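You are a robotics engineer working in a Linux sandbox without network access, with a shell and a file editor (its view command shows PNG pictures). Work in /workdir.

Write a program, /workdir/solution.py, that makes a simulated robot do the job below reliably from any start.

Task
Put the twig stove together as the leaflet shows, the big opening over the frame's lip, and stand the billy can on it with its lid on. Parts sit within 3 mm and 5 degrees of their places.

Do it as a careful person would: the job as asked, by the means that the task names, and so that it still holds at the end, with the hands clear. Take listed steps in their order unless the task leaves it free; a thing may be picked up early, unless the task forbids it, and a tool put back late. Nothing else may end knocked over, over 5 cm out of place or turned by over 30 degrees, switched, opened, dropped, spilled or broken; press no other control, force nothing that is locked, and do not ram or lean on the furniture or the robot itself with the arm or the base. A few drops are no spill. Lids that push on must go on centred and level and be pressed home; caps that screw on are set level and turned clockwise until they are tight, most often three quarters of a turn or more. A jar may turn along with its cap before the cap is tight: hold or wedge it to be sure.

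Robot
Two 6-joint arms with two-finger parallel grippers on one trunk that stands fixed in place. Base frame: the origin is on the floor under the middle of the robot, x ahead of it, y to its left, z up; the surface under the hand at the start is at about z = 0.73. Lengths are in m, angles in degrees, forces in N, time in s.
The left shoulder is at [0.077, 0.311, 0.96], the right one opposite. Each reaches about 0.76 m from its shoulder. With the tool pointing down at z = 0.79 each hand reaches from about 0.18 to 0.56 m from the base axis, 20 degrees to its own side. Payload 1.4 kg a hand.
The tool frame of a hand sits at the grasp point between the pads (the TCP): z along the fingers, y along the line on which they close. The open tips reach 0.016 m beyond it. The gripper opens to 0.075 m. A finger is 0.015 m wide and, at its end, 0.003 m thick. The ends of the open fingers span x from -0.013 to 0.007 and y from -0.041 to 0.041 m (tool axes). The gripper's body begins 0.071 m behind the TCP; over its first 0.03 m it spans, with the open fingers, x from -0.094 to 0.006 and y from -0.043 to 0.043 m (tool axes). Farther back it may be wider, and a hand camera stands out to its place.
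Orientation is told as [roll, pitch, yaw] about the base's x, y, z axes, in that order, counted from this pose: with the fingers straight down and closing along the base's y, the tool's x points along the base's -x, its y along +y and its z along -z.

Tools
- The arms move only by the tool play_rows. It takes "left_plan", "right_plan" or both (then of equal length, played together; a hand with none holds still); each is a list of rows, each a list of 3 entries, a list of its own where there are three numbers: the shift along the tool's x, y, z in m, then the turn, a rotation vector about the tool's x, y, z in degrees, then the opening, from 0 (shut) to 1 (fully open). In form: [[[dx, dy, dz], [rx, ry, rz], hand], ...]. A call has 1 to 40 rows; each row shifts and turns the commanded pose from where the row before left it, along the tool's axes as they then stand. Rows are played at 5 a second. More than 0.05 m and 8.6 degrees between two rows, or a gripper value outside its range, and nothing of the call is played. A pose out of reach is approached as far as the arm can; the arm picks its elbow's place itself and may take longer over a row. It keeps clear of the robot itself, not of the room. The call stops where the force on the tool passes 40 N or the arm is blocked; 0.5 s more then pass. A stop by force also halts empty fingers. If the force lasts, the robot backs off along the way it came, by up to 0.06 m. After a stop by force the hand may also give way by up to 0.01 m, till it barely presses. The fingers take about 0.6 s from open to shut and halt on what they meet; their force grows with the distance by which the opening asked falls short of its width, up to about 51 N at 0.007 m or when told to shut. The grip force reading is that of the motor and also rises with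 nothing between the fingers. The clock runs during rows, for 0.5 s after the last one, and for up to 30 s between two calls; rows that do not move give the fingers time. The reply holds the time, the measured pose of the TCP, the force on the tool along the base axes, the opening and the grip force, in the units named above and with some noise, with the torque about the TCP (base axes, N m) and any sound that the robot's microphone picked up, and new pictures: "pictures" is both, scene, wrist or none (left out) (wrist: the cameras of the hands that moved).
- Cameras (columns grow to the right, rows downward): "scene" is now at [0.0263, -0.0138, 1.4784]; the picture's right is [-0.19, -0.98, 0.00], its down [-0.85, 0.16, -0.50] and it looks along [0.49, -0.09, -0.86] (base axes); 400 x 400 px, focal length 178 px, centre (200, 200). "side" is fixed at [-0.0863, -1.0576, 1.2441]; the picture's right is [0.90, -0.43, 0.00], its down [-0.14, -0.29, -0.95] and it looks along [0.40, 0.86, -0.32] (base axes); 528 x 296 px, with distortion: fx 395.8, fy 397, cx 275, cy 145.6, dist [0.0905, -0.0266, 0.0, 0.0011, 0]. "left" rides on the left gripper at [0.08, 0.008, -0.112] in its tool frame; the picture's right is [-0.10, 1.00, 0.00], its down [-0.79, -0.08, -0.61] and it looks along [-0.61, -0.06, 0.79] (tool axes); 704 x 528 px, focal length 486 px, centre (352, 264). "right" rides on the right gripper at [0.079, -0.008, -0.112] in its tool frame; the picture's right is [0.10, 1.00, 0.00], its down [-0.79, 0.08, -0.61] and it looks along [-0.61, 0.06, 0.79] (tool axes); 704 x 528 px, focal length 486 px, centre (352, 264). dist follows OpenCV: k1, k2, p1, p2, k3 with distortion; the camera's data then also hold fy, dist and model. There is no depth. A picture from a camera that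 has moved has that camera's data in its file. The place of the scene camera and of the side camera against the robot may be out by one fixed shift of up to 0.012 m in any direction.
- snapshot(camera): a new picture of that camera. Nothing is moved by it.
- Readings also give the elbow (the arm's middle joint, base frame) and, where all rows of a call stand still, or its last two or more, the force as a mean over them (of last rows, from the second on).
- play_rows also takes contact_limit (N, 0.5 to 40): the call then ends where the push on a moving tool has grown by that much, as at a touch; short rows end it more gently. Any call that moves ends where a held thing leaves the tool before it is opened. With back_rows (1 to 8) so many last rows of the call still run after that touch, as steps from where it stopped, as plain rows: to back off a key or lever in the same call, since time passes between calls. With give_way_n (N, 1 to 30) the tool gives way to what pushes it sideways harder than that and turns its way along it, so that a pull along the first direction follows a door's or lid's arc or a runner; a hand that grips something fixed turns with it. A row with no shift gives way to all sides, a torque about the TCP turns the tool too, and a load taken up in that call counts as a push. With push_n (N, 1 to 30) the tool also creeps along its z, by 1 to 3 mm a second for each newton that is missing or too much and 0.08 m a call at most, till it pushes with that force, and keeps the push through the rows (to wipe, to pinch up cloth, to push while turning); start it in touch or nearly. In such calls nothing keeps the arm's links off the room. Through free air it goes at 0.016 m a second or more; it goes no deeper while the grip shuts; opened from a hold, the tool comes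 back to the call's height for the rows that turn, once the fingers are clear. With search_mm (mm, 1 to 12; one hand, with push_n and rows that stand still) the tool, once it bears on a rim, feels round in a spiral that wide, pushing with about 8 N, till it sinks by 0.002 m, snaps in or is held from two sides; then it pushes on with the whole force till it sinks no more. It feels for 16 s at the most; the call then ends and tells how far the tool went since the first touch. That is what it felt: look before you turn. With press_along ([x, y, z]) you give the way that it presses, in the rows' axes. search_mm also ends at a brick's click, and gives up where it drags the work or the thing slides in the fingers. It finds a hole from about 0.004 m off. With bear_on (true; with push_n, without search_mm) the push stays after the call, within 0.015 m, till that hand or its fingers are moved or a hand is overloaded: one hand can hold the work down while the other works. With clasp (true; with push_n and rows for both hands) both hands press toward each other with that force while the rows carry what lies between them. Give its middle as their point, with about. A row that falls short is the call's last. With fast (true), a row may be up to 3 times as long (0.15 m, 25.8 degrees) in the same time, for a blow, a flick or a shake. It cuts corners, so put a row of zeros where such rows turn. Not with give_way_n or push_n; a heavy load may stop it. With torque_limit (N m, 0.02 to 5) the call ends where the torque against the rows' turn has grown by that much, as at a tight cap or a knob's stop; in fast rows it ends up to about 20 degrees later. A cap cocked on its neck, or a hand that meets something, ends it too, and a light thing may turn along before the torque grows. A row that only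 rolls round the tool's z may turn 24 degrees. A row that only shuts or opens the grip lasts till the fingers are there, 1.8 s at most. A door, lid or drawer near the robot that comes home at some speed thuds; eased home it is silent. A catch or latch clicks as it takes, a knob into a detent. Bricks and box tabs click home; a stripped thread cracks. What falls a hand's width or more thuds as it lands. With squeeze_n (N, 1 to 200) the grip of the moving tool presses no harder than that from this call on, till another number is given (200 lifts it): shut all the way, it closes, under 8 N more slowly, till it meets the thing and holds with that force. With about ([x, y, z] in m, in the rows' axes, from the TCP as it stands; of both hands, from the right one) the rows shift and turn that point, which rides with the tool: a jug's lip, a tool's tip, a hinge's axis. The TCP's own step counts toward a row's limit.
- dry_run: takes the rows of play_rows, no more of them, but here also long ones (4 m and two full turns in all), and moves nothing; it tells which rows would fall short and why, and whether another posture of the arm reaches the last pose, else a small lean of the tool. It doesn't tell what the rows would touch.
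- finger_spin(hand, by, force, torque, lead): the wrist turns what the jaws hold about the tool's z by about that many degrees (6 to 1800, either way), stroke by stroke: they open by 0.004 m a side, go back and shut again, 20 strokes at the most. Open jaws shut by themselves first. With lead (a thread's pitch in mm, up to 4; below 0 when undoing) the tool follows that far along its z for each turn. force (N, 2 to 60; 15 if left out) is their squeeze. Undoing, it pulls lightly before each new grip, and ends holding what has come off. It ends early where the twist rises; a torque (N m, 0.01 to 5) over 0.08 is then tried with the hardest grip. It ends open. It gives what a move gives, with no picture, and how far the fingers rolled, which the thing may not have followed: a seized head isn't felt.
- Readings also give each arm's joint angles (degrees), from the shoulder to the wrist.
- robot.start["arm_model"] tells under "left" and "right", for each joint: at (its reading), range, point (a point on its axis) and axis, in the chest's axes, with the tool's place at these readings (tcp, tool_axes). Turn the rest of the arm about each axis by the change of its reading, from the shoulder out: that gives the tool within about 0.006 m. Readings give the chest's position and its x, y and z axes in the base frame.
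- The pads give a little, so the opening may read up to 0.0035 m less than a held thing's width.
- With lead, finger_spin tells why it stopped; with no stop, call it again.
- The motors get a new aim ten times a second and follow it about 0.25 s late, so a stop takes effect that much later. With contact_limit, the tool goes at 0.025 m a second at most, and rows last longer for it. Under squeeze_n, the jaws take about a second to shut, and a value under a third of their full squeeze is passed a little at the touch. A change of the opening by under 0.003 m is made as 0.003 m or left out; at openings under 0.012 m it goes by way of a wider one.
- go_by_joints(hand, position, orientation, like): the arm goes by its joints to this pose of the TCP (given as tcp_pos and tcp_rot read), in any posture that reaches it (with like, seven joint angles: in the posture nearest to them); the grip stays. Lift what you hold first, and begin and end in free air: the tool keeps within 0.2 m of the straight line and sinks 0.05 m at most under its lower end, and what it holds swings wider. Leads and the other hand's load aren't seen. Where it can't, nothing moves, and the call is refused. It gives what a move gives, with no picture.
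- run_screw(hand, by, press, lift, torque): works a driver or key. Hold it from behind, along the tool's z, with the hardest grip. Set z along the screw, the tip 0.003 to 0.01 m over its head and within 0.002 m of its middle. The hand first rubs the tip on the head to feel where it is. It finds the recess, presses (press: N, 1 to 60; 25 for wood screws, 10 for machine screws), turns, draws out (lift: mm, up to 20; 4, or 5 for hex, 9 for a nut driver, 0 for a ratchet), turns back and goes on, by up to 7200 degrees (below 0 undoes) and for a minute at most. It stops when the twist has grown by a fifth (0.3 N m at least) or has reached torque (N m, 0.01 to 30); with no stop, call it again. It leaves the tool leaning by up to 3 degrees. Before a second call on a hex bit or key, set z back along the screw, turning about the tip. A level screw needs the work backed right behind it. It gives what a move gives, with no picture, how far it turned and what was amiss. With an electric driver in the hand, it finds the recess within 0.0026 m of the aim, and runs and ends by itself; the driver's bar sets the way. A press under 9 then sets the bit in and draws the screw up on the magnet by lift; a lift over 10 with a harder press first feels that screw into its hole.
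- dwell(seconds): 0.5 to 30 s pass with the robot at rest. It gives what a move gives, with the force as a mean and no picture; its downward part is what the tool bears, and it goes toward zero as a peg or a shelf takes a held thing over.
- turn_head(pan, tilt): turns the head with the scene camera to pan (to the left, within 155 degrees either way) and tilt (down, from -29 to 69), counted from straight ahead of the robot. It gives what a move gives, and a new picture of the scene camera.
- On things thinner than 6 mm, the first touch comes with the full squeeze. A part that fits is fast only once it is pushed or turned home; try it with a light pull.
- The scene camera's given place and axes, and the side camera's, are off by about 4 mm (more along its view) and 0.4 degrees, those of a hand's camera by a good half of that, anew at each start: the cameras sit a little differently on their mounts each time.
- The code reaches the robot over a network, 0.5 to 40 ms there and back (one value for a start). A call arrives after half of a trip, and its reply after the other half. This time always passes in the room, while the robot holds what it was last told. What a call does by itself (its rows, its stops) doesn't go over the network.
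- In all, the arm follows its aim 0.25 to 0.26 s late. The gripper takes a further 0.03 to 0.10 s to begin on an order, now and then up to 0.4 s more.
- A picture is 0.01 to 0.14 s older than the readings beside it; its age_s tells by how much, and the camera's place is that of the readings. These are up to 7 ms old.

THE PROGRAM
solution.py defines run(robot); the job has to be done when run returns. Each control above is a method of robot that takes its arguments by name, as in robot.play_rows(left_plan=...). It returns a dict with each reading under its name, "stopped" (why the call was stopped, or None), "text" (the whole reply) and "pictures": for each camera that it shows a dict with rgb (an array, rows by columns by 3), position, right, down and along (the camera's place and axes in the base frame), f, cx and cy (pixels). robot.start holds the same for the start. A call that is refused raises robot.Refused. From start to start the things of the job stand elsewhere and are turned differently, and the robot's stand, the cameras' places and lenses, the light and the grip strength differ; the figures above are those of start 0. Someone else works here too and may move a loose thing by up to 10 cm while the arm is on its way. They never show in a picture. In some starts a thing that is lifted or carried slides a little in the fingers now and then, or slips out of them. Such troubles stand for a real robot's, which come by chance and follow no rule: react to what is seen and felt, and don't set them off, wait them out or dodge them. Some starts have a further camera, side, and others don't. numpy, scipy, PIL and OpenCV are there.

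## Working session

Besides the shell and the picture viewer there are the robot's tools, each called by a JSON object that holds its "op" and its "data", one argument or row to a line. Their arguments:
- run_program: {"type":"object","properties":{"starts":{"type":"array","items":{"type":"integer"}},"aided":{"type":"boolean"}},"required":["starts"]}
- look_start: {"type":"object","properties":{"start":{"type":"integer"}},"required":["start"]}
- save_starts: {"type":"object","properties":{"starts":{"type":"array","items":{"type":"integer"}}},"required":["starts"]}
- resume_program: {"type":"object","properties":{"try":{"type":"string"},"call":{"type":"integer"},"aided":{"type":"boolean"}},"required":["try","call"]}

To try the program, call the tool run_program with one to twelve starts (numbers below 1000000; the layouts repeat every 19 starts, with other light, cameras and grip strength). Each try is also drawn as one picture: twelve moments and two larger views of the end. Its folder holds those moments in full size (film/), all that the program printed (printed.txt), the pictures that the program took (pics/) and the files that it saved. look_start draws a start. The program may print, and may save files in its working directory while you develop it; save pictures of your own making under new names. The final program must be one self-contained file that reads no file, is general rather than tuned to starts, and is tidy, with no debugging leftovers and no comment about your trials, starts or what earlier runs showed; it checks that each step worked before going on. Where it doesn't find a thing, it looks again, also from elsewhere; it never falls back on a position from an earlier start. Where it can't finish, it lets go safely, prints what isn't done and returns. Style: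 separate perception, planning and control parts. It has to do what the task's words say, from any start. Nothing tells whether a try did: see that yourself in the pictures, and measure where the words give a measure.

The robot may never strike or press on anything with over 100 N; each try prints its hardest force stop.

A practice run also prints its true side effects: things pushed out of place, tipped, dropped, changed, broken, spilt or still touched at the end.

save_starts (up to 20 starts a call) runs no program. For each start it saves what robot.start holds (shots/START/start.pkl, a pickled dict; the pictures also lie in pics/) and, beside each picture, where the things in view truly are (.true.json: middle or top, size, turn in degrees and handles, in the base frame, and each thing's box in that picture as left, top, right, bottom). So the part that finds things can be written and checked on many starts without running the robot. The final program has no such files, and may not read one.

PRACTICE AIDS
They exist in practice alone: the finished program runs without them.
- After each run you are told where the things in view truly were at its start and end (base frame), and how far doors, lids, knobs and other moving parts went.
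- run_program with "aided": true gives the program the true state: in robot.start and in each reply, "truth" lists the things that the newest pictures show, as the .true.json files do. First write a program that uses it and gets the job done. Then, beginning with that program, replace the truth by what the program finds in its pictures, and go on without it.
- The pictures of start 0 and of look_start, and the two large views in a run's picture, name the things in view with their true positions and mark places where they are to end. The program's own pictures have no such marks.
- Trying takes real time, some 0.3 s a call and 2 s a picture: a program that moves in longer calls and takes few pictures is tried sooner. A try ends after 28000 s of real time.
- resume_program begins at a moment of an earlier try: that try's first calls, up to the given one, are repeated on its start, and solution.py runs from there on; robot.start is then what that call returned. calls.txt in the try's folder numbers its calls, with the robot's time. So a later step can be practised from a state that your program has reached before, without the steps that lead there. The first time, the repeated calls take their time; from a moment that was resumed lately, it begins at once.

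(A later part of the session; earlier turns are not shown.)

View /workdir/v/a.png

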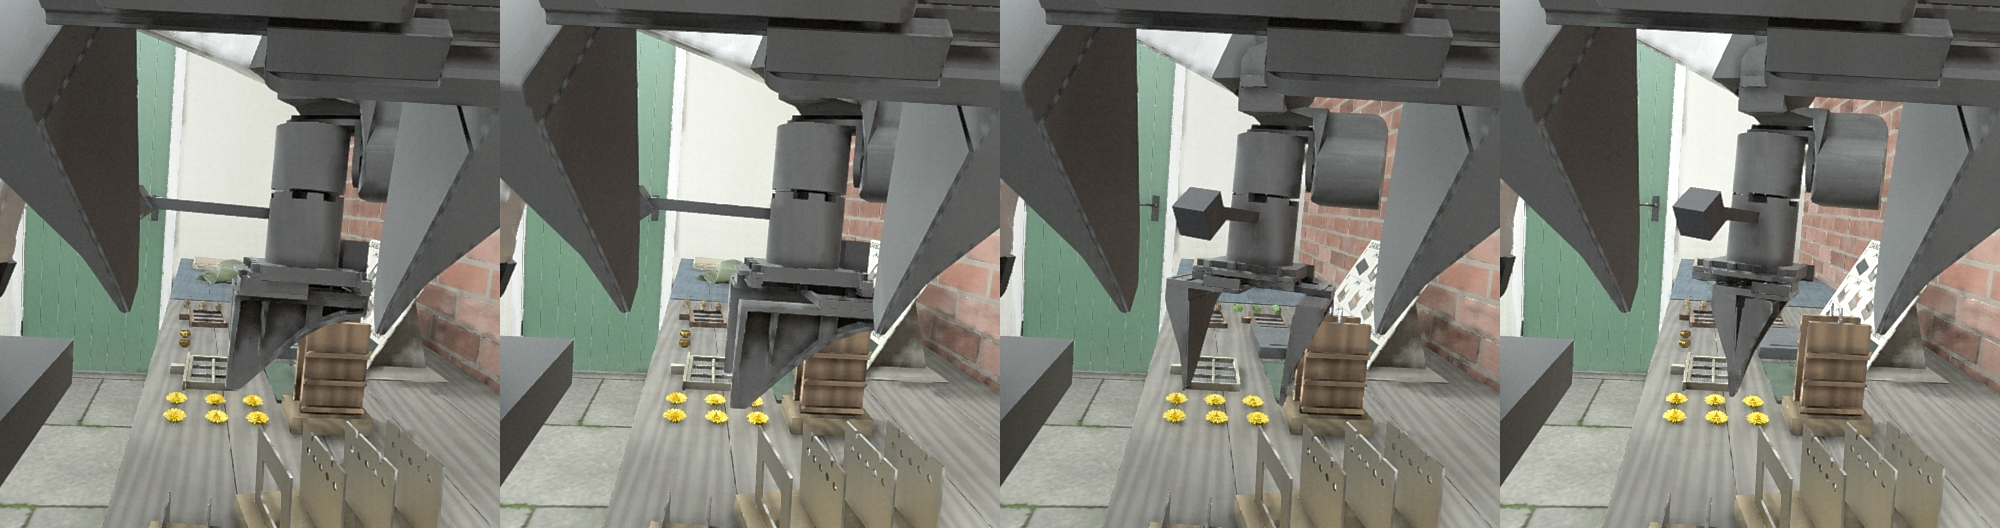

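View /workdir/v/b.png

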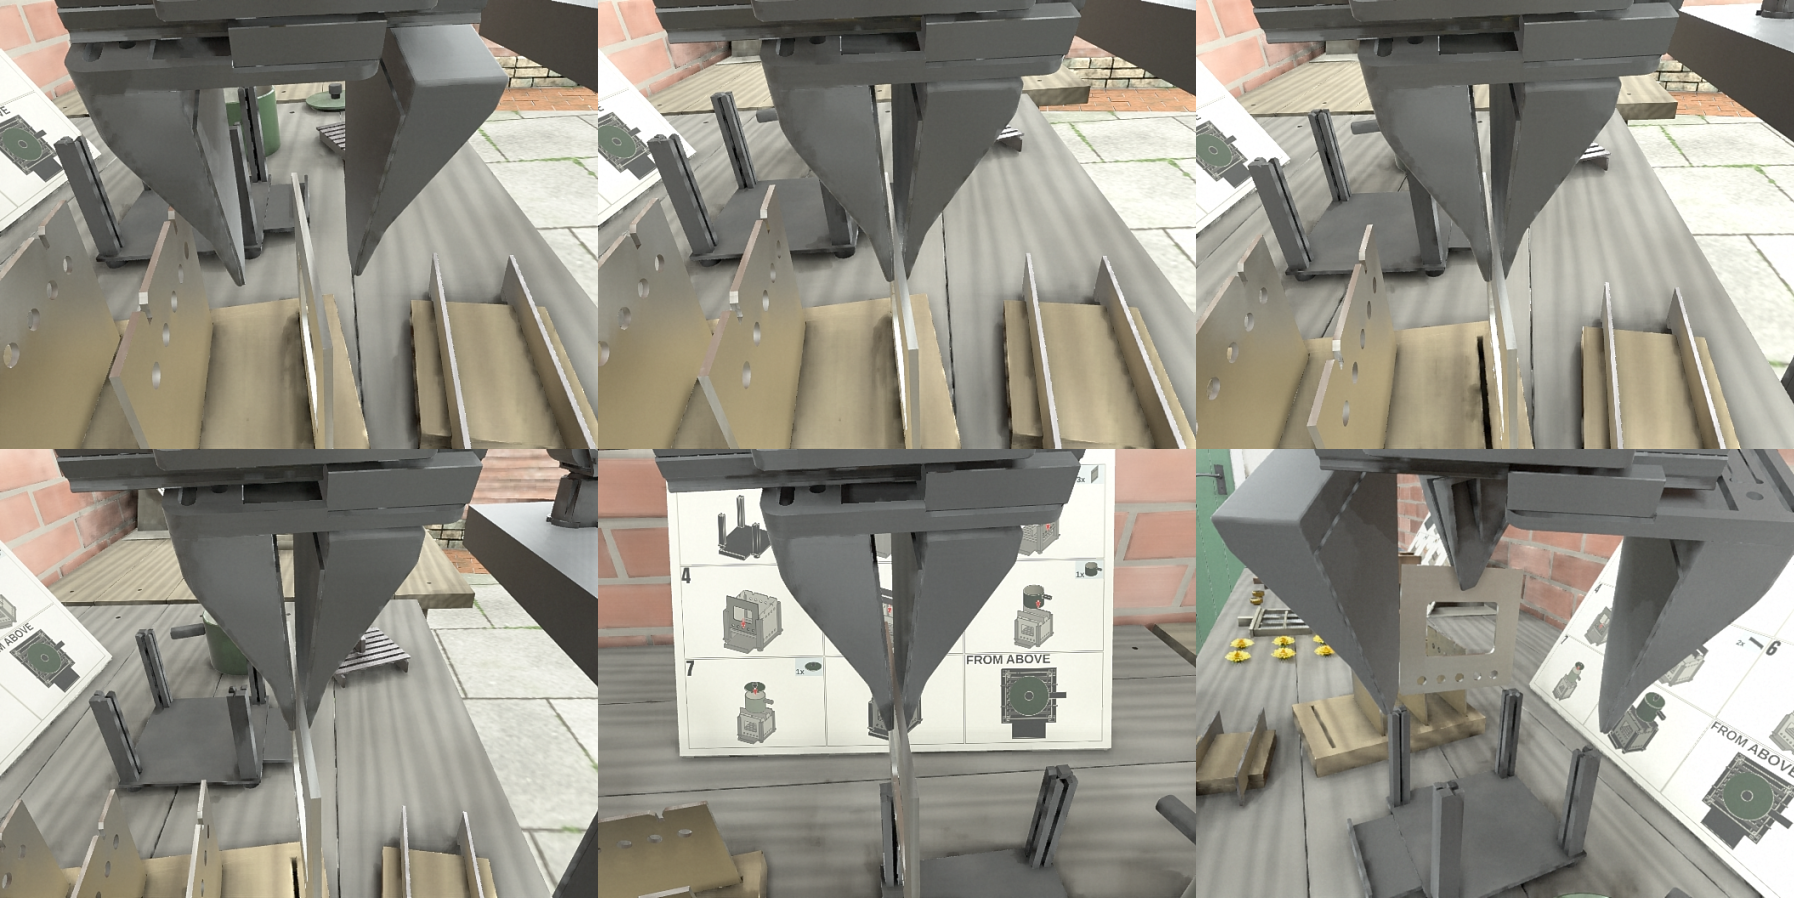

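```bash
cd /workdir; ls; ls dev runs; cat dev/kin.py
```

```text
dev
pics
runs
shots
solution.py
start0
tab.py
v
dev:
base0.py
e1.py
e2.py
e3.py
e4.py
e5.py
e6.py
kin.py
kin0.py
kin_inc.py
look_inc.py
mods.py
mont.py
pt.py
t1.py
t2.py
t3.py
t4.py
t5.py
t6.py
t7.py
t8.py
vis0.py

runs:
002_start1
003_start0
004_start14
005_start14
006_start14
007_start14
008_start9
import numpy as np, json, glob
from scipy.spatial.transform import Rotation as Rot
np.set_printoptions(suppress=True,precision=4,linewidth=160)
L1=0.264;L2=np.hypot(.245,.06);A2=np.arctan2(.06,.245);L3=0.074
def ik(h,p,R):
    sy=0.3 if h=='left' else -0.3
    W=p-R@np.array([0.044,0,0.1663])-np.array([0.06,sy,0.96])
    az=np.arctan2(W[1],W[0]);r=np.hypot(W[0],W[1])-0.02
    c,s=np.cos(az),np.sin(az)
    Rl=np.array([[c,s,0],[-s,c,0],[0,0,1]])@R
    z=Rl[:,2]
    b=np.arcsin(np.clip(z[1],-1,1)) # about +x
    pitch=np.arctan2(-z[0],-z[2]) # about +y
    u=np.array([-np.sin(pitch),-np.cos(pitch)])
    X,Z=r-L3*u[0],W[2]-L3*u[1]
    d=np.hypot(X,Z)
    ce=(L1**2+L2**2-d*d)/(2*L1*L2)
    if abs(ce)>1: return None,d
    el=np.arccos(ce)
    a=np.arccos(np.clip((L1**2+d*d-L2**2)/(2*L1*d),-1,1))
    j2=np.arctan2(X,Z)-a
    j4=np.pi-el+A2
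    j5=pitch-j2-(j4-np.pi/2)+np.pi/2
    Rw=(Rot.from_rotvec([0,pitch,0])*Rot.from_rotvec([b,0,0])).as_matrix()
    M=Rw.T@Rl@np.diag([-1,1,-1]);roll=np.arctan2(M[1,0],M[0,0])
    sg=1 if h=='left' else -1
    return np.degrees([-sg*az,j2,0,j4,j5,np.pi/2+sg*b,sg*roll]),d
def margin(h,p,R):
    q,d=ik(h,p,R)
    if q is None: return -(d-0.5)*500-10
    return min(q[3]-22,88-abs(q[4]),118-abs(q[6]),q[5]-2,178-q[5],118-q[1],175-q[3])
def things(s):
    th={}
    for f in sorted(glob.glob(f'/workdir/shots/{s}/pics/*.true.json')):
        for t in json.load(open(f))['things']: th[(t['name'],tuple(t['centre']))]=t
    out={}
    for k,t in sorted(th.items()): out.setdefault(k[0],[]).append(t)
    return out
def grip(yaw,tilt,lean=0):
    return Rot.from_euler('xyz',[lean,-tilt,yaw],degrees=True).as_matrix()@np.diag([-1,1,-1])
if __name__=='__main__':
    R0=np.diag([-1.,1.,-1.])
    print(ik('right',np.array([0.3989, -0.0993, 1.0457]),Rot.from_euler('xyz',[-0.1, -28.9, -0.4],degrees=True).as_matrix()@R0))
    print(ik('left',np.array([0.2609, 0.4651, 0.9682]),Rot.from_euler('xyz',[0.5, 0.2, 0.1],degrees=True).as_matrix()@R0))
    for s in range(19):
        T=things(s)
        out=[]
        for t in T['feed plate']+T['vent plate']:
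            best=[]
            for h in('left','right'):
              for flip in(0,180):
                for tilt in range(-30,61,5):
                    R=grip(t['yaw']+flip,tilt)
                    m=min(margin(h,np.array(t['centre'])+[0,0,dz],R) for dz in(0.04,0.07))
                    best.append((round(m),h[0],flip,tilt))
            out.append(max(best))
        print(s,out)
PT=np.array([[.06,0,0],[.08,0,0],[.08,0,.264],[.325,0,.324],[.325,0,.25],[.325,0,.25]]);AX=np.array([[0,0,-1],[0,1,0],[0,1,0],[0,1,0],[1,0,0],[0,0,1.]])
def fk(h,q):
    """q: 6 joints deg -> p,R,J"""
    sg=1 if h=='left' else -1
    A=AX*np.array([sg,1,1,1,sg,sg])[:,None];P=PT+[0,.3*sg,.96];d=np.radians(np.array(q)-[0,0,90,90,90,0])
    R=np.eye(3);t=np.zeros(3);ax=[];pt=[]
    for i in range(6):
        a=R@A[i];p=R@P[i]+t;ax.append(a);pt.append(p)
        Ri=Rot.from_rotvec(a*d[i]).as_matrix();R=Ri@R;t=Ri@(t-p)+p
    p=R@np.array([.281,.3*sg,.96+.0837])+t
    J=np.array([np.r_[np.cross(a,p-o),a] for a,o in zip(ax,pt)]).T
    return p,R@np.diag([-1.,1,-1]),J
```

```bash
cd /workdir; cat dev/vis0.py; cat dev/mods.py
```

```text
import numpy as np,cv2
from scipy.spatial.transform import Rotation as Rot
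from scipy.optimize import least_squares
np.set_printoptions(suppress=True,precision=4,linewidth=170)
def T(R,p):
    M=np.eye(4);M[:3,:3]=R;M[:3,3]=p;return M
def inv(M): return T(M[:3,:3].T,-M[:3,:3].T@M[:3,3])
def rotv(v): return Rot.from_rotvec(v).as_matrix()
def rz(d): return rotv([0,0,np.radians(d)])
def ap(M,P): return P@M[:3,:3].T+M[:3,3]
def camT(p):
    u,_,v=np.linalg.svd(np.array([p['right'],p['down'],p['along']]).T);return T(u@v,p['position'])
def proj(p,Pc): return Pc[:,:2]/Pc[:,2:]*p['f']+[p['cx']-.5,p['cy']-.5]
class M:
    def __init__(s): s.e=[];s.b=[]
    def line(s,a,b,n=None):
        s.e.append((np.array(a,float),np.array(b,float),n))
    def poly(s,pts,close=True):
        for i in range(len(pts)-(0 if close else 1)): s.line(pts[i],pts[(i+1)%len(pts)])
    def solid(s,x,y,z): s.b.append([sorted(x),sorted(y),sorted(z)])
    def box(s,x,y,z,bottom=True):
        s.solid(x,y,z)
        c=[(x[0],y[0]),(x[1],y[0]),(x[1],y[1]),(x[0],y[1])]
        s.poly([(a,b,z[1]) for a,b in c])
        if bottom: s.poly([(a,b,z[0]) for a,b in c])
        for a,b in c: s.line((a,b,z[0]),(a,b,z[1]))
    def circle(s,c,r,ax=2,n=36):
        t=np.arange(n)*2*np.pi/n;u,v=[np.eye(3)[i] for i in range(3) if i!=ax]
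        s.poly([np.array(c)+r*(np.cos(a)*u+np.sin(a)*v) for a in t])
    def done(s,counts=None,step=3.):
        s.counts=counts or [max(1,int(round(np.linalg.norm(b-a)/step))) for a,b,_ in s.e]
        s.P=np.concatenate([a+(b-a)*((np.arange(n)+.5)/n)[:,None] for (a,b,_),n in zip(s.e,s.counts)])*1e-3
        s.D=np.concatenate([np.tile((b-a)/np.linalg.norm(b-a),(n,1)) for (a,b,_),n in zip(s.e,s.counts)])
        s.id=np.concatenate([[i]*n for i,n in enumerate(s.counts)])
        s.B=np.array(s.b).reshape(-1,3,2)*1e-3
        return s
def visible(m,eye,P=None):
    P=m.P if P is None else P
    d=eye-P;d=np.where(abs(d)<1e-9,1e-9,d)
    lo=(m.B[None,:,:,0]+1e-4-P[:,None])/d[:,None];hi=(m.B[None,:,:,1]-1e-4-P[:,None])/d[:,None]
    t0=np.minimum(lo,hi).max(2);t1=np.maximum(lo,hi).min(2)
    return ~((t0<t1)&(t1>0)&(t0<1)).any(1)
OPEN=[[(225,180),(243,215),(238,300),(238,420),(0,420),(0,370),(140,275),(205,185)],[(470,185),(495,190),(560,270),(704,400),(704,528),(465,528)],[(0,405),(350,420),(370,425),(704,400),(704,528),(0,528)]]
def mask_open():
    m=np.ones((528,704),np.uint8)
    for p in OPEN: cv2.fillPoly(m,[np.array(p)],0)
    return cv2.erode(m,np.ones((9,9)))
def prep(p):
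    if 'g' not in p:
        im=p["rgb"].astype(np.float32)/110
        im=cv2.GaussianBlur(im,(0,0),0.7);p['g']=im
    return p['g']
def profiles(p,uv,n,rng,along=2):
    im=prep(p);t=np.stack([-n[:,1],n[:,0]],1)
    s=np.arange(-rng-.5,rng+.51,.5)
    acc=0
    for k in np.arange(-along,along+1):
        q=(uv[:,None]+k*t[:,None]+s[None,:,None]*n[:,None]).astype(np.float32)
        acc=acc+cv2.remap(im,q[...,0],q[...,1],cv2.INTER_LINEAR,borderMode=cv2.BORDER_REPLICATE)
    g=(acc[:,2:]-acc[:,:-2])/(2*along+1)
    return np.sqrt((g**2).mean(2)),s[1:-1]
def setup(m,p,X,mask):
    Pc=ap(X,m.P);uv=proj(p,Pc);u2=proj(p,Pc+m.D@X[:3,:3].T*1e-3);t=u2-uv;L=np.linalg.norm(t,axis=1);t/=L[:,None]+1e-9
    h,w=p['rgb'].shape[:2]
    ok=visible(m,inv(X)[:3,3])&(uv>3).all(1)&(uv<[w-4,h-4]).all(1)&(Pc[:,2]>.02)&(L>0.25e-3*p['f']/Pc[:,2])
    if mask is not None: ok[ok]=mask[uv[ok,1].astype(int),uv[ok,0].astype(int)]>0
    i=np.nonzero(ok)[0];n=np.stack([-t[i,1],t[i,0]],1);Pc=Pc[i]
    a=np.column_stack([n,-(n*Pc[:,:2]).sum(1)/Pc[:,2]])*p['f']/Pc[:,2:]
    a=a@X[:3,:3]
    J=np.column_stack([a,np.cross(m.P[i]-m.P.mean(0),a)])
    return i,uv[i],n,J
def step(m,X,d):
    c=m.P.mean(0);R=rotv(d[3:]);return X@T(R,c-R@c+d[:3])
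def peaks(g,s,sig):
    pk=(g[:,1:-1]>=g[:,:-2])&(g[:,1:-1]>g[:,2:])
    sc=np.minimum(g[:,1:-1],0.1)*pk*np.exp(-.5*(s[1:-1]/sig)**2)
    k=sc.argmax(1)+1;r=np.arange(len(g))
    a,b,c=g[r,k-1],g[r,k],g[r,k+1]
    off=s[k]+np.clip(.25*(a-c)/(a-2*b+c-1e-9),-.5,.5)
    return off,np.where(sc.max(1)>0,b,0)
def search(m,p,X,mask,sd,rng=40,seed=0):
    i,uv,n,J=setup(m,p,X,mask)
    if len(i)>400: k=np.linspace(0,len(i)-1,400).astype(int);uv,n,J=uv[k],n[k],J[k]
    g,s=profiles(p,uv,n,rng);g=g/(g+0.04)
    R=np.random.default_rng(seed);D=R.normal(size=(3000,6))*sd
    for blur in(6,5,4,3,2,1.5,1,1):
        G=cv2.GaussianBlur(g,(0,1),blur*2,sigmaY=0.01);G-=0.7*cv2.GaussianBlur(g,(0,1),blur*6,sigmaY=0.01)
        k=np.clip(((D@J.T+rng)*2+.5).astype(int),0,len(s)-1)
        sc=G[np.arange(len(J))[None],k].mean(1)
        best=D[np.argsort(-sc)[:40]]
        C=np.linalg.inv(J.T@J/len(J)/(blur*1.5)**2+np.diag(1/np.array(sd)**2))
        D=np.vstack([best,best[R.integers(0,40,1500)]+R.multivariate_normal(np.zeros(6),C,1500)])
    return step(m,X,best[0])
def refine(m,p,X,mask,sigs=(4,3,2,1.5,1,1)):
    for sig in sigs:
        i,uv,n,J=setup(m,p,X,mask)
        g,s=profiles(p,uv,n,int(2.5*sig)+1);off,b=peaks(g,s,sig)
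        w0=np.clip((b-0.008)/0.04,0,1);d=np.zeros(6)
        for _ in range(4):
            w=w0/(1+((off-J@d)/(0.4*sig))**2)
            d=np.linalg.solve(J.T@(J*w[:,None])+np.eye(6)*100,J.T@(w*off))
        X=step(m,X,d)
    return X,(w0*(abs(off)<1)).mean()
def draw(m,p,X,mask,s=2,g=0.65,col=(255,0,0),im=None):
    if im is None: im=cv2.resize((255*(p['rgb']/255.)**g).astype(np.uint8),None,fx=s,fy=s,interpolation=cv2.INTER_CUBIC)
    i,uv,n,J=setup(m,p,X,mask)
    for u,k in zip(uv,n):
        t=np.array([-k[1],k[0]])*1.0
        a=((u+t+.5)*s-.5)*16;b=((u-t+.5)*s-.5)*16
        cv2.line(im,tuple(map(int,a)),tuple(map(int,b)),col,1,cv2.LINE_AA,4)
    return im
def shape_fit(make,par,obs,free,it=6,sig=1.5):
    """obs: list of [pic,X,mask]"""
    for _ in range(it):
        m=make(par).done();dP=[]
        for k in free:
            q=dict(par);q[k]+=0.1;dP.append((make(q).done(m.counts).P-m.P)/0.1)
        dP=np.array(dP);A=[];y=[];W=[]
        for j,(p,X,mask) in enumerate(obs):
            i,uv,n,J=setup(m,p,X,mask)
            g,s=profiles(p,uv,n,int(2.5*sig)+1);off,b=peaks(g,s,sig)
            a=np.zeros((len(i),len(free)+6*len(obs)));a[:,:len(free)]=np.einsum('kij,ij->ik',dP[:,i],J[:,:3]);a[:,len(free)+6*j:len(free)+6*j+6]=J
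            A.append(a);y.append(off);W.append(np.clip((b-0.008)/0.04,0,1))
        A=np.vstack(A);y=np.concatenate(y);W=np.concatenate(W);d=np.zeros(A.shape[1])
        for _ in range(5):
            w=W/(1+((y-A@d)/(.5*sig))**2)
            d=np.linalg.solve(A.T@(A*w[:,None])+np.eye(len(d))*1,A.T@(w*y))
        for k,v in zip(free,d): par[k]+=v
        for j,o in enumerate(obs): o[1]=step(m,o[1],d[len(free)+6*j:len(free)+6*j+6])
    print({k:round(float(v),2) for k,v in par.items()},'med res',np.median(abs(y[W>.5])).round(2),'inl',(W*(abs(y)<1)).mean().round(2))
    return par
def truthT(t,off):
    R=rz(t['yaw']);return T(R,np.array(t['centre'])-R@off)
from vis0 import *
FR=dict(B=62,z0=6,z1=9,o=58,i=45,s0=50,s1=53,H=100,lw=38,ly=-98,lt=2,lh=19,lz=9,lz0=6)
def frame(q):
    m=M();B=q['B']
    m.box((-B,B),(-B,B),(q['z0'],q['z1']))
    for a in(-1,1):
        for b in(-1,1):
            o,i,H=q['o'],q['i'],q['H']
            m.solid((a*i,a*o),(b*i,b*o),(q['z1'],H-3))
            for x,y in((o,o),(o,i),(i,o),(i,i),(i,q['s0']),(i,q['s1']),(q['s0'],i),(q['s1'],i)):
                m.line((a*x,b*y,q['z1']+2),(a*x,b*y,H-4))
            m.poly([(a*i,b*o,H),(a*o,b*o,H),(a*o,b*i,H)],False)
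            m.poly([(a*i,b*o,q['z1']),(a*o,b*o,q['z1']),(a*o,b*i,q['z1']),(a*i,b*i,q['z1'])])
    w=q['lw'];y=q['ly']
    m.box((-w,w),(y,y+q['lt']),(q['lz0'],q['lh']))
    m.solid((-w,w),(y,-B),(q['lz0'],q['lz']))
    for a in(-1,1):
        for z in(q['lz0'],q['lz']): m.line((a*w,y+3,z),(a*w,-B,z))
    return m
GR=dict(L=49,w=4,pitch=13,z0=15,z1=18,rx=42,rt=1.5,RL=49,hx=4,hy=15,H=38)
def grate(q):
    m=M()
    for k in range(-3,4): m.box((-q['L'],q['L']),(k*q['pitch']-q['w'],k*q['pitch']+q['w']),(q['z0'],q['z1']))
    for a in(-1,1): m.box((a*q['rx']-q['rt'],a*q['rx']+q['rt']),(-q['RL'],q['RL']),(0,q['z0']))
    m.box((-q['hx'],q['hx']),(-q['hy'],q['hy']),(q['z1'],q['H']),bottom=False)
    return m
RK=dict(X=62.5,Y=95,Z=22,pitch=50,W=49.5,top=106,nx=26,nw=1.6,nd=9,cw=4.5,cd=3,hz=22,hp=16,hr=3.5,wx=29,wt=24,wb=70,lean=0.0)
def plate(m,q,y,feed,lean=0):
    W=q['W'];Tp=q['top'];n0=len(m.e)
    for yy in(y-1,y+1):
        if feed: top=[(-W,Tp),(W,Tp)]
        else:
            top=[(-W,Tp)]
            for a in(-q['nx'],q['nx']): top+=[(a-q['cw'],Tp),(a-q['nw'],Tp-q['cd']),(a-q['nw'],Tp-q['nd']),(a+q['nw'],Tp-q['nd']),(a+q['nw'],Tp-q['cd']),(a+q['cw'],Tp)]
            top+=[(W,Tp)]
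        m.poly([(x,yy,z) for x,z in [(-W,24)]+top+[(W,24)]],False)
    yy=y-1
    if feed:
        x=q['wx'];a=Tp-q['wt'];b=Tp-q['wb']
        m.line((-x+5,yy,a),(x-5,yy,a));m.line((-x+5,yy,b),(x-5,yy,b))
        for s in(-1,1): m.line((s*x,yy,a-5),(s*x,yy,b+5))
    else:
        for k in range(-2,3): m.circle((k*q['hp'],yy,Tp-q['hz']),q['hr'],1,12)
    m.solid((-W,W),(y-1,y+1),(6,Tp-(0 if feed else 0)))
    for e in m.e[n0:]:
        for v in e[:2]: v[1]+=(v[2]-14)*lean/100
def rack(q):
    m=M();m.box((-q['X'],q['X']),(-q['Y'],q['Y']),(0,q['Z']))
    for k in range(4): plate(m,q,(k-1.5)*q['pitch'],k==0,q['lean'])
    m.b=[m.b[0]]+[[b[0],[b[1][0]+.5,b[1][1]-.5],b[2]] for b in m.b[1:]]
    return m
BR=dict(X=40,Y=35,Z=16,y=21,L=64,top=32,bot=2,nx=52,nd=6,n0=3)
def rest(q):
    m=M();m.box((-q['X'],q['X']),(-q['Y'],q['Y']),(0,q['Z']))
    for a in(-1,1):
        y=a*q['y'];L=q['L'];m.solid((-L,L),(y-1,y+1),(q['bot']+6,q['top']))
        for yy in(y-1,y+1): m.poly([(-L,yy,q['bot']),(-L,yy,q['top']),(L,yy,q['top']),(L,yy,q['bot'])],False)
    return m
FR.update(z0=8,z1=12,o=59,i=45,s0=50.6,s1=53.4,lw=39,lt=3,lh=19.5,lz=10,lz0=8)
GR.update(z1=17.5,rx=41.5,hx=3.1,hy=13,H=37.6)
RK.update(nx=24,nw=1.7,nd=8,cw=4,cd=2.5,hr=4,wx=30,wt=26,lean=-4.6)
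BR.update(Z=15.6,top=31.7)
```

```bash
cd /workdir; cat dev/base0.py dev/look_inc.py dev/mont.py dev/e6.py; cat tab.py
```

```text
import numpy as np, pickle, os, time
from scipy.spatial.transform import Rotation as Rot
R0=np.diag([-1.,1.,-1.])
def rpy2R(r): return Rot.from_euler('xyz',r,degrees=True).as_matrix()@R0
def R2rpy(R): return Rot.from_matrix(R@R0).as_euler('xyz',degrees=True)
LOG=[]
def keep(tag,r):
    LOG.append((tag,r)); return r
def dump():
    pickle.dump(LOG,open('log.pkl','wb'))
class Arm:
    def __init__(s,robot,h):
        s.robot=robot;s.h=h;s.last=robot.start
        s.p=np.array(robot.start[h+'_tcp_pos']);s.R=rpy2R(robot.start[h+'_tcp_rot']);s.g=1.0
    def read(s):
        return np.array(s.last[s.h+'_tcp_pos']),rpy2R(s.last[s.h+'_tcp_rot'])
    def rows(s,p,R,g=None,step=0.03,astep=7,hold=0):
        if g is not None: s.g=g
        p=np.array(p,float)
        rv=Rot.from_matrix(s.R.T@R).as_rotvec()
        n=int(max(1,np.ceil(np.linalg.norm(p-s.p)/step),np.ceil(np.degrees(np.linalg.norm(rv))/astep)))
        rows=[];Rc=s.R
        for i in range(n):
            rows.append([list(map(float,Rc.T@(p-s.p)/n)),list(map(float,np.degrees(rv)/n)),s.g])
            Rc=Rc@Rot.from_rotvec(rv/n).as_matrix()
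        rows+=[[[0,0,0],[0,0,0],s.g]]*hold
        s.p=p;s.R=R
        return rows
    def go(s,p,rpy,g=None,pic='none',tag='',step=0.03,astep=7,hold=0,**kw):
        R=rpy2R(rpy) if np.ndim(rpy)==1 else rpy
        rows=s.rows(p,R,g,step,astep,hold)
        while rows:
            part,rows=rows[:40],rows[40:]
            s.last=keep(tag,s.robot.play_rows(**{s.h+'_plan':part},pictures=pic if not rows else 'none',**kw))
        pm,Rm=s.read()
        s.last['cmd']=(s.h,s.p.copy(),s.R.copy())
        print(tag,s.h,'t',s.last['t'],'cmd',np.round(s.p,4),np.round(R2rpy(s.R),1),'err mm',np.round((pm-s.p)*1e3,1),'deg',np.round(np.degrees(Rot.from_matrix(Rm@s.R.T).as_rotvec()),1),'F',s.last[s.h+'_contact_force'],s.last[s.h+'_joint angles'],s.last['stopped'] or '')
        return s.last
def cam_in_tool(st,h):
    p=np.array(st[h+'_tcp_pos']);R=rpy2R(st[h+'_tcp_rot']);c=st['pictures'][h]
    return R.T@(c['position']-p),R.T@np.array([c['right'],c['down'],c['along']]).T
def look_pose(st,h,target,az,off,dist,px=(352,150),roll=0):
    """camera ray through px points at target; ray is off degrees from straight down, heading az"""
    cp,cR=cam_in_tool(st,h)
    ray=cR@np.array([(px[0]-352)/486,(px[1]-264)/486,1]);ray/=np.linalg.norm(ray)
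    own=np.degrees(np.arctan2(-ray[0],ray[2]))
    R=(Rot.from_euler('z',az,degrees=True)*Rot.from_euler('y',-(off-own),degrees=True)).as_matrix()@R0
    R=Rot.from_rotvec(R@ray*np.radians(roll)).as_matrix()@R
    p=np.array(target)-R@(cp+ray*dist)
    return p,R
def path_ok(h,p0,Ra,p1,Rb):
    rv=Rot.from_matrix(Ra.T@Rb).as_rotvec()
    return min(margin(h,p0+(p1-p0)*t,Ra@Rot.from_rotvec(rv*t).as_matrix()) for t in np.linspace(0,1,12))
def low(p,R):
    return min((p+R@np.array(v))[2] for v in [(0,.04,.016),(0,-.04,.016),(.1,.03,-.1),(.1,-.03,-.1),(-.094,.043,-.07),(-.094,-.043,-.07)])
import pickle,sys,cv2,numpy as np
def load(run): return pickle.load(open(f'/workdir/runs/{run}/log.pkl','rb'))
def grid(ims,n):
    h=max(i.shape[0] for i in ims);w=max(i.shape[1] for i in ims)
    ims=[cv2.copyMakeBorder(i,0,h-i.shape[0],0,w-i.shape[1],0) for i in ims]
    while len(ims)%n: ims.append(np.zeros_like(ims[0]))
    return np.vstack([np.hstack(ims[i:i+n]) for i in range(0,len(ims),n)])
def bright(im,g=0.65): return (255*(im/255.)**g).astype(np.uint8)
def pics(L,key=''):
    out=[]
    for tag,r in L:
        if tag.startswith(key):
            for c,p in r['pictures'].items(): out.append((tag,c,p,r))
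    return out
def save(im,f='a'): cv2.imwrite(f'/workdir/v/{f}.png',np.ascontiguousarray(im[...,::-1]))
def run(robot):
    st=robot.start
    TR={}
    for t in st['truth']: TR.setdefault(t['name'],[]).append(t)
    A={h:Arm(robot,h) for h in('left','right')}
    a=A['left'];b=A['right'];mask=mask_open()
    def grip(yaw,tilt): return rpy2R([0,-tilt,yaw])
    def look(arm,target,az,off,d,px=(352,130),tag='look'):
        p,R=look_pose(st,arm.h,target,az,off,d,px);print(margin(arm.h,p,R));return arm.go(p,R,pic='wrist',tag=tag,hold=1)
    def seen(arm,m,W):
        p=keep('snap',robot.snapshot(camera=arm.h))['pictures'][arm.h];X=inv(camT(p))@W
        for k in range(2): X=search(m,p,X,mask,[.008,.008,.006,.03,.03,.04],seed=k)
        X,q=refine(m,p,X,mask);print('fit',q)
        return camT(p)@X
    try:
        b.go([0.30,-0.35,0.95],[0,0,0])
        a.go([0.36,0.12,0.93],[0,0,0],g=0.0,hold=2)
        look(b,[0.36,0.12,1.03],80,85,0.36,px=(352,250),tag='hand')
        a.go([0.36,0.12,0.93],[0,0,0],g=1.0,hold=4);keep('hand',robot.snapshot(camera='right'))
        a.go([0.36,0.12,0.93],[0,0,70],g=1.0,hold=2);keep('hand',robot.snapshot(camera='right'))
        a.go([0.36,0.12,0.93],[0,0,70],g=0.0,hold=4);keep('hand',robot.snapshot(camera='right'))
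        a.go([0.36,0.12,0.93],[0,0,0],g=1.0)
        b.go([0.30,-0.30,0.95],[0,0,0])
        t=TR['feed plate'][0];W=T(rz(t['yaw']),[*t['centre'][:2],.73])@T(np.eye(3),[0,.0766,0])
        m=rack(RK).done()
        g=ap(W,np.array([0,-.079,.098]))
        a.go(g+[0,0,.07],grip(t['yaw'],20),hold=1)
        W=seen(a,m,W)
        G=W@T(rotv([np.radians(2.6),0,0]),[0,-.079,.098])@T(grip(0,20),[0,0,0])
        a.go(G[:3,3]+[0,0,.03],G[:3,:3],g=.5)
        a.go(G[:3,3],G[:3,:3],hold=1,pic='wrist',tag='pl')
        r=a.go(G[:3,3],G[:3,:3],g=0,hold=3,pic='wrist',tag='pl');print(r['left_grip_width'],r['left_grip_force'])
        a.go(G[:3,3]+[0,0,.04],G[:3,:3],step=.01,hold=3,pic='wrist',tag='pl')
        a.go(G[:3,3]+[0,0,.11],G[:3,:3],step=.02,hold=3,pic='wrist',tag='pl')
        f=TR['stove frame'][0];F=truthT(f,[0,-.018,.05])
        a.go(ap(F,np.array([.052*0-.052,0,.21])),grip(f['yaw']+90,20),hold=3,pic='wrist',tag='pl')
        look(b,ap(F,np.array([0,0,.1])),60,60,0.3,tag='pl',px=(352,170))
        a.go(G[:3,3]+[0,0,.11],G[:3,:3],step=.02,hold=3)
        b.go([0.36,-0.20,0.95],[0,0,0])
        fm=frame(FR).done()
        g=ap(F,np.array([.052,-.052,.09]))
        b.go(g+[-.03,0,.06],grip(f['yaw']+90,15),hold=1)
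        F=seen(b,fm,F);G=F@T(grip(90,15),[.052,-.052,.09])
        b.go(G[:3,3]+[0,0,.04],G[:3,:3],g=.6)
        b.go(G[:3,3],G[:3,:3],hold=1,pic='wrist',tag='fr')
        r=b.go(G[:3,3],G[:3,:3],g=0,hold=3,pic='wrist',tag='fr');print(r['right_grip_width'],r['right_grip_force'])
        for dz in(.02,.04,.07):
            r=b.go(G[:3,3]+[0,0,dz],G[:3,:3],step=.01,hold=3,pic='wrist',tag='fr');print([t for t in r['truth'] if t['name']=='stove frame'])
        R=rz(35)@G[:3,:3];p=G[:3,3]+[.07,-.02,0]
        r=b.go(p+[0,0,.07],R,step=.015,hold=3,pic='wrist',tag='fr');print([t for t in r['truth'] if t['name']=='stove frame'])
        b.go(p,R,step=.01,hold=2);b.go(p,R,g=.6,hold=2);b.go(p+[-.03,0,.06],R,pic='wrist',tag='fr')
    finally: dump()
import json,pickle,glob
for s in range(19):
    th={}
    for f in sorted(glob.glob(f'shots/{s}/pics/*.true.json')):
        for t in json.load(open(f))['things']:
            th[(t['name'],tuple(t['centre']))]=t
    d=pickle.load(open(f'shots/{s}/start.pkl','rb'))
    print('== start',s,d['left_tcp_pos'],d['right_tcp_pos'],d['head pan, tilt'],list(d['pictures']), d['chest position'], [round(p['f']) for p in d['pictures'].values()])
    for k,t in sorted(th.items()):
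        if 'flower' in k[0]: continue
        print('   ',t['name'],t['centre'],t['size'],t['yaw'],t['tilt'],t['foot_top_z'],{a:b for a,b in t.items() if a not in('name','centre','size','yaw','tilt','foot_top_z','box')} or '')
```

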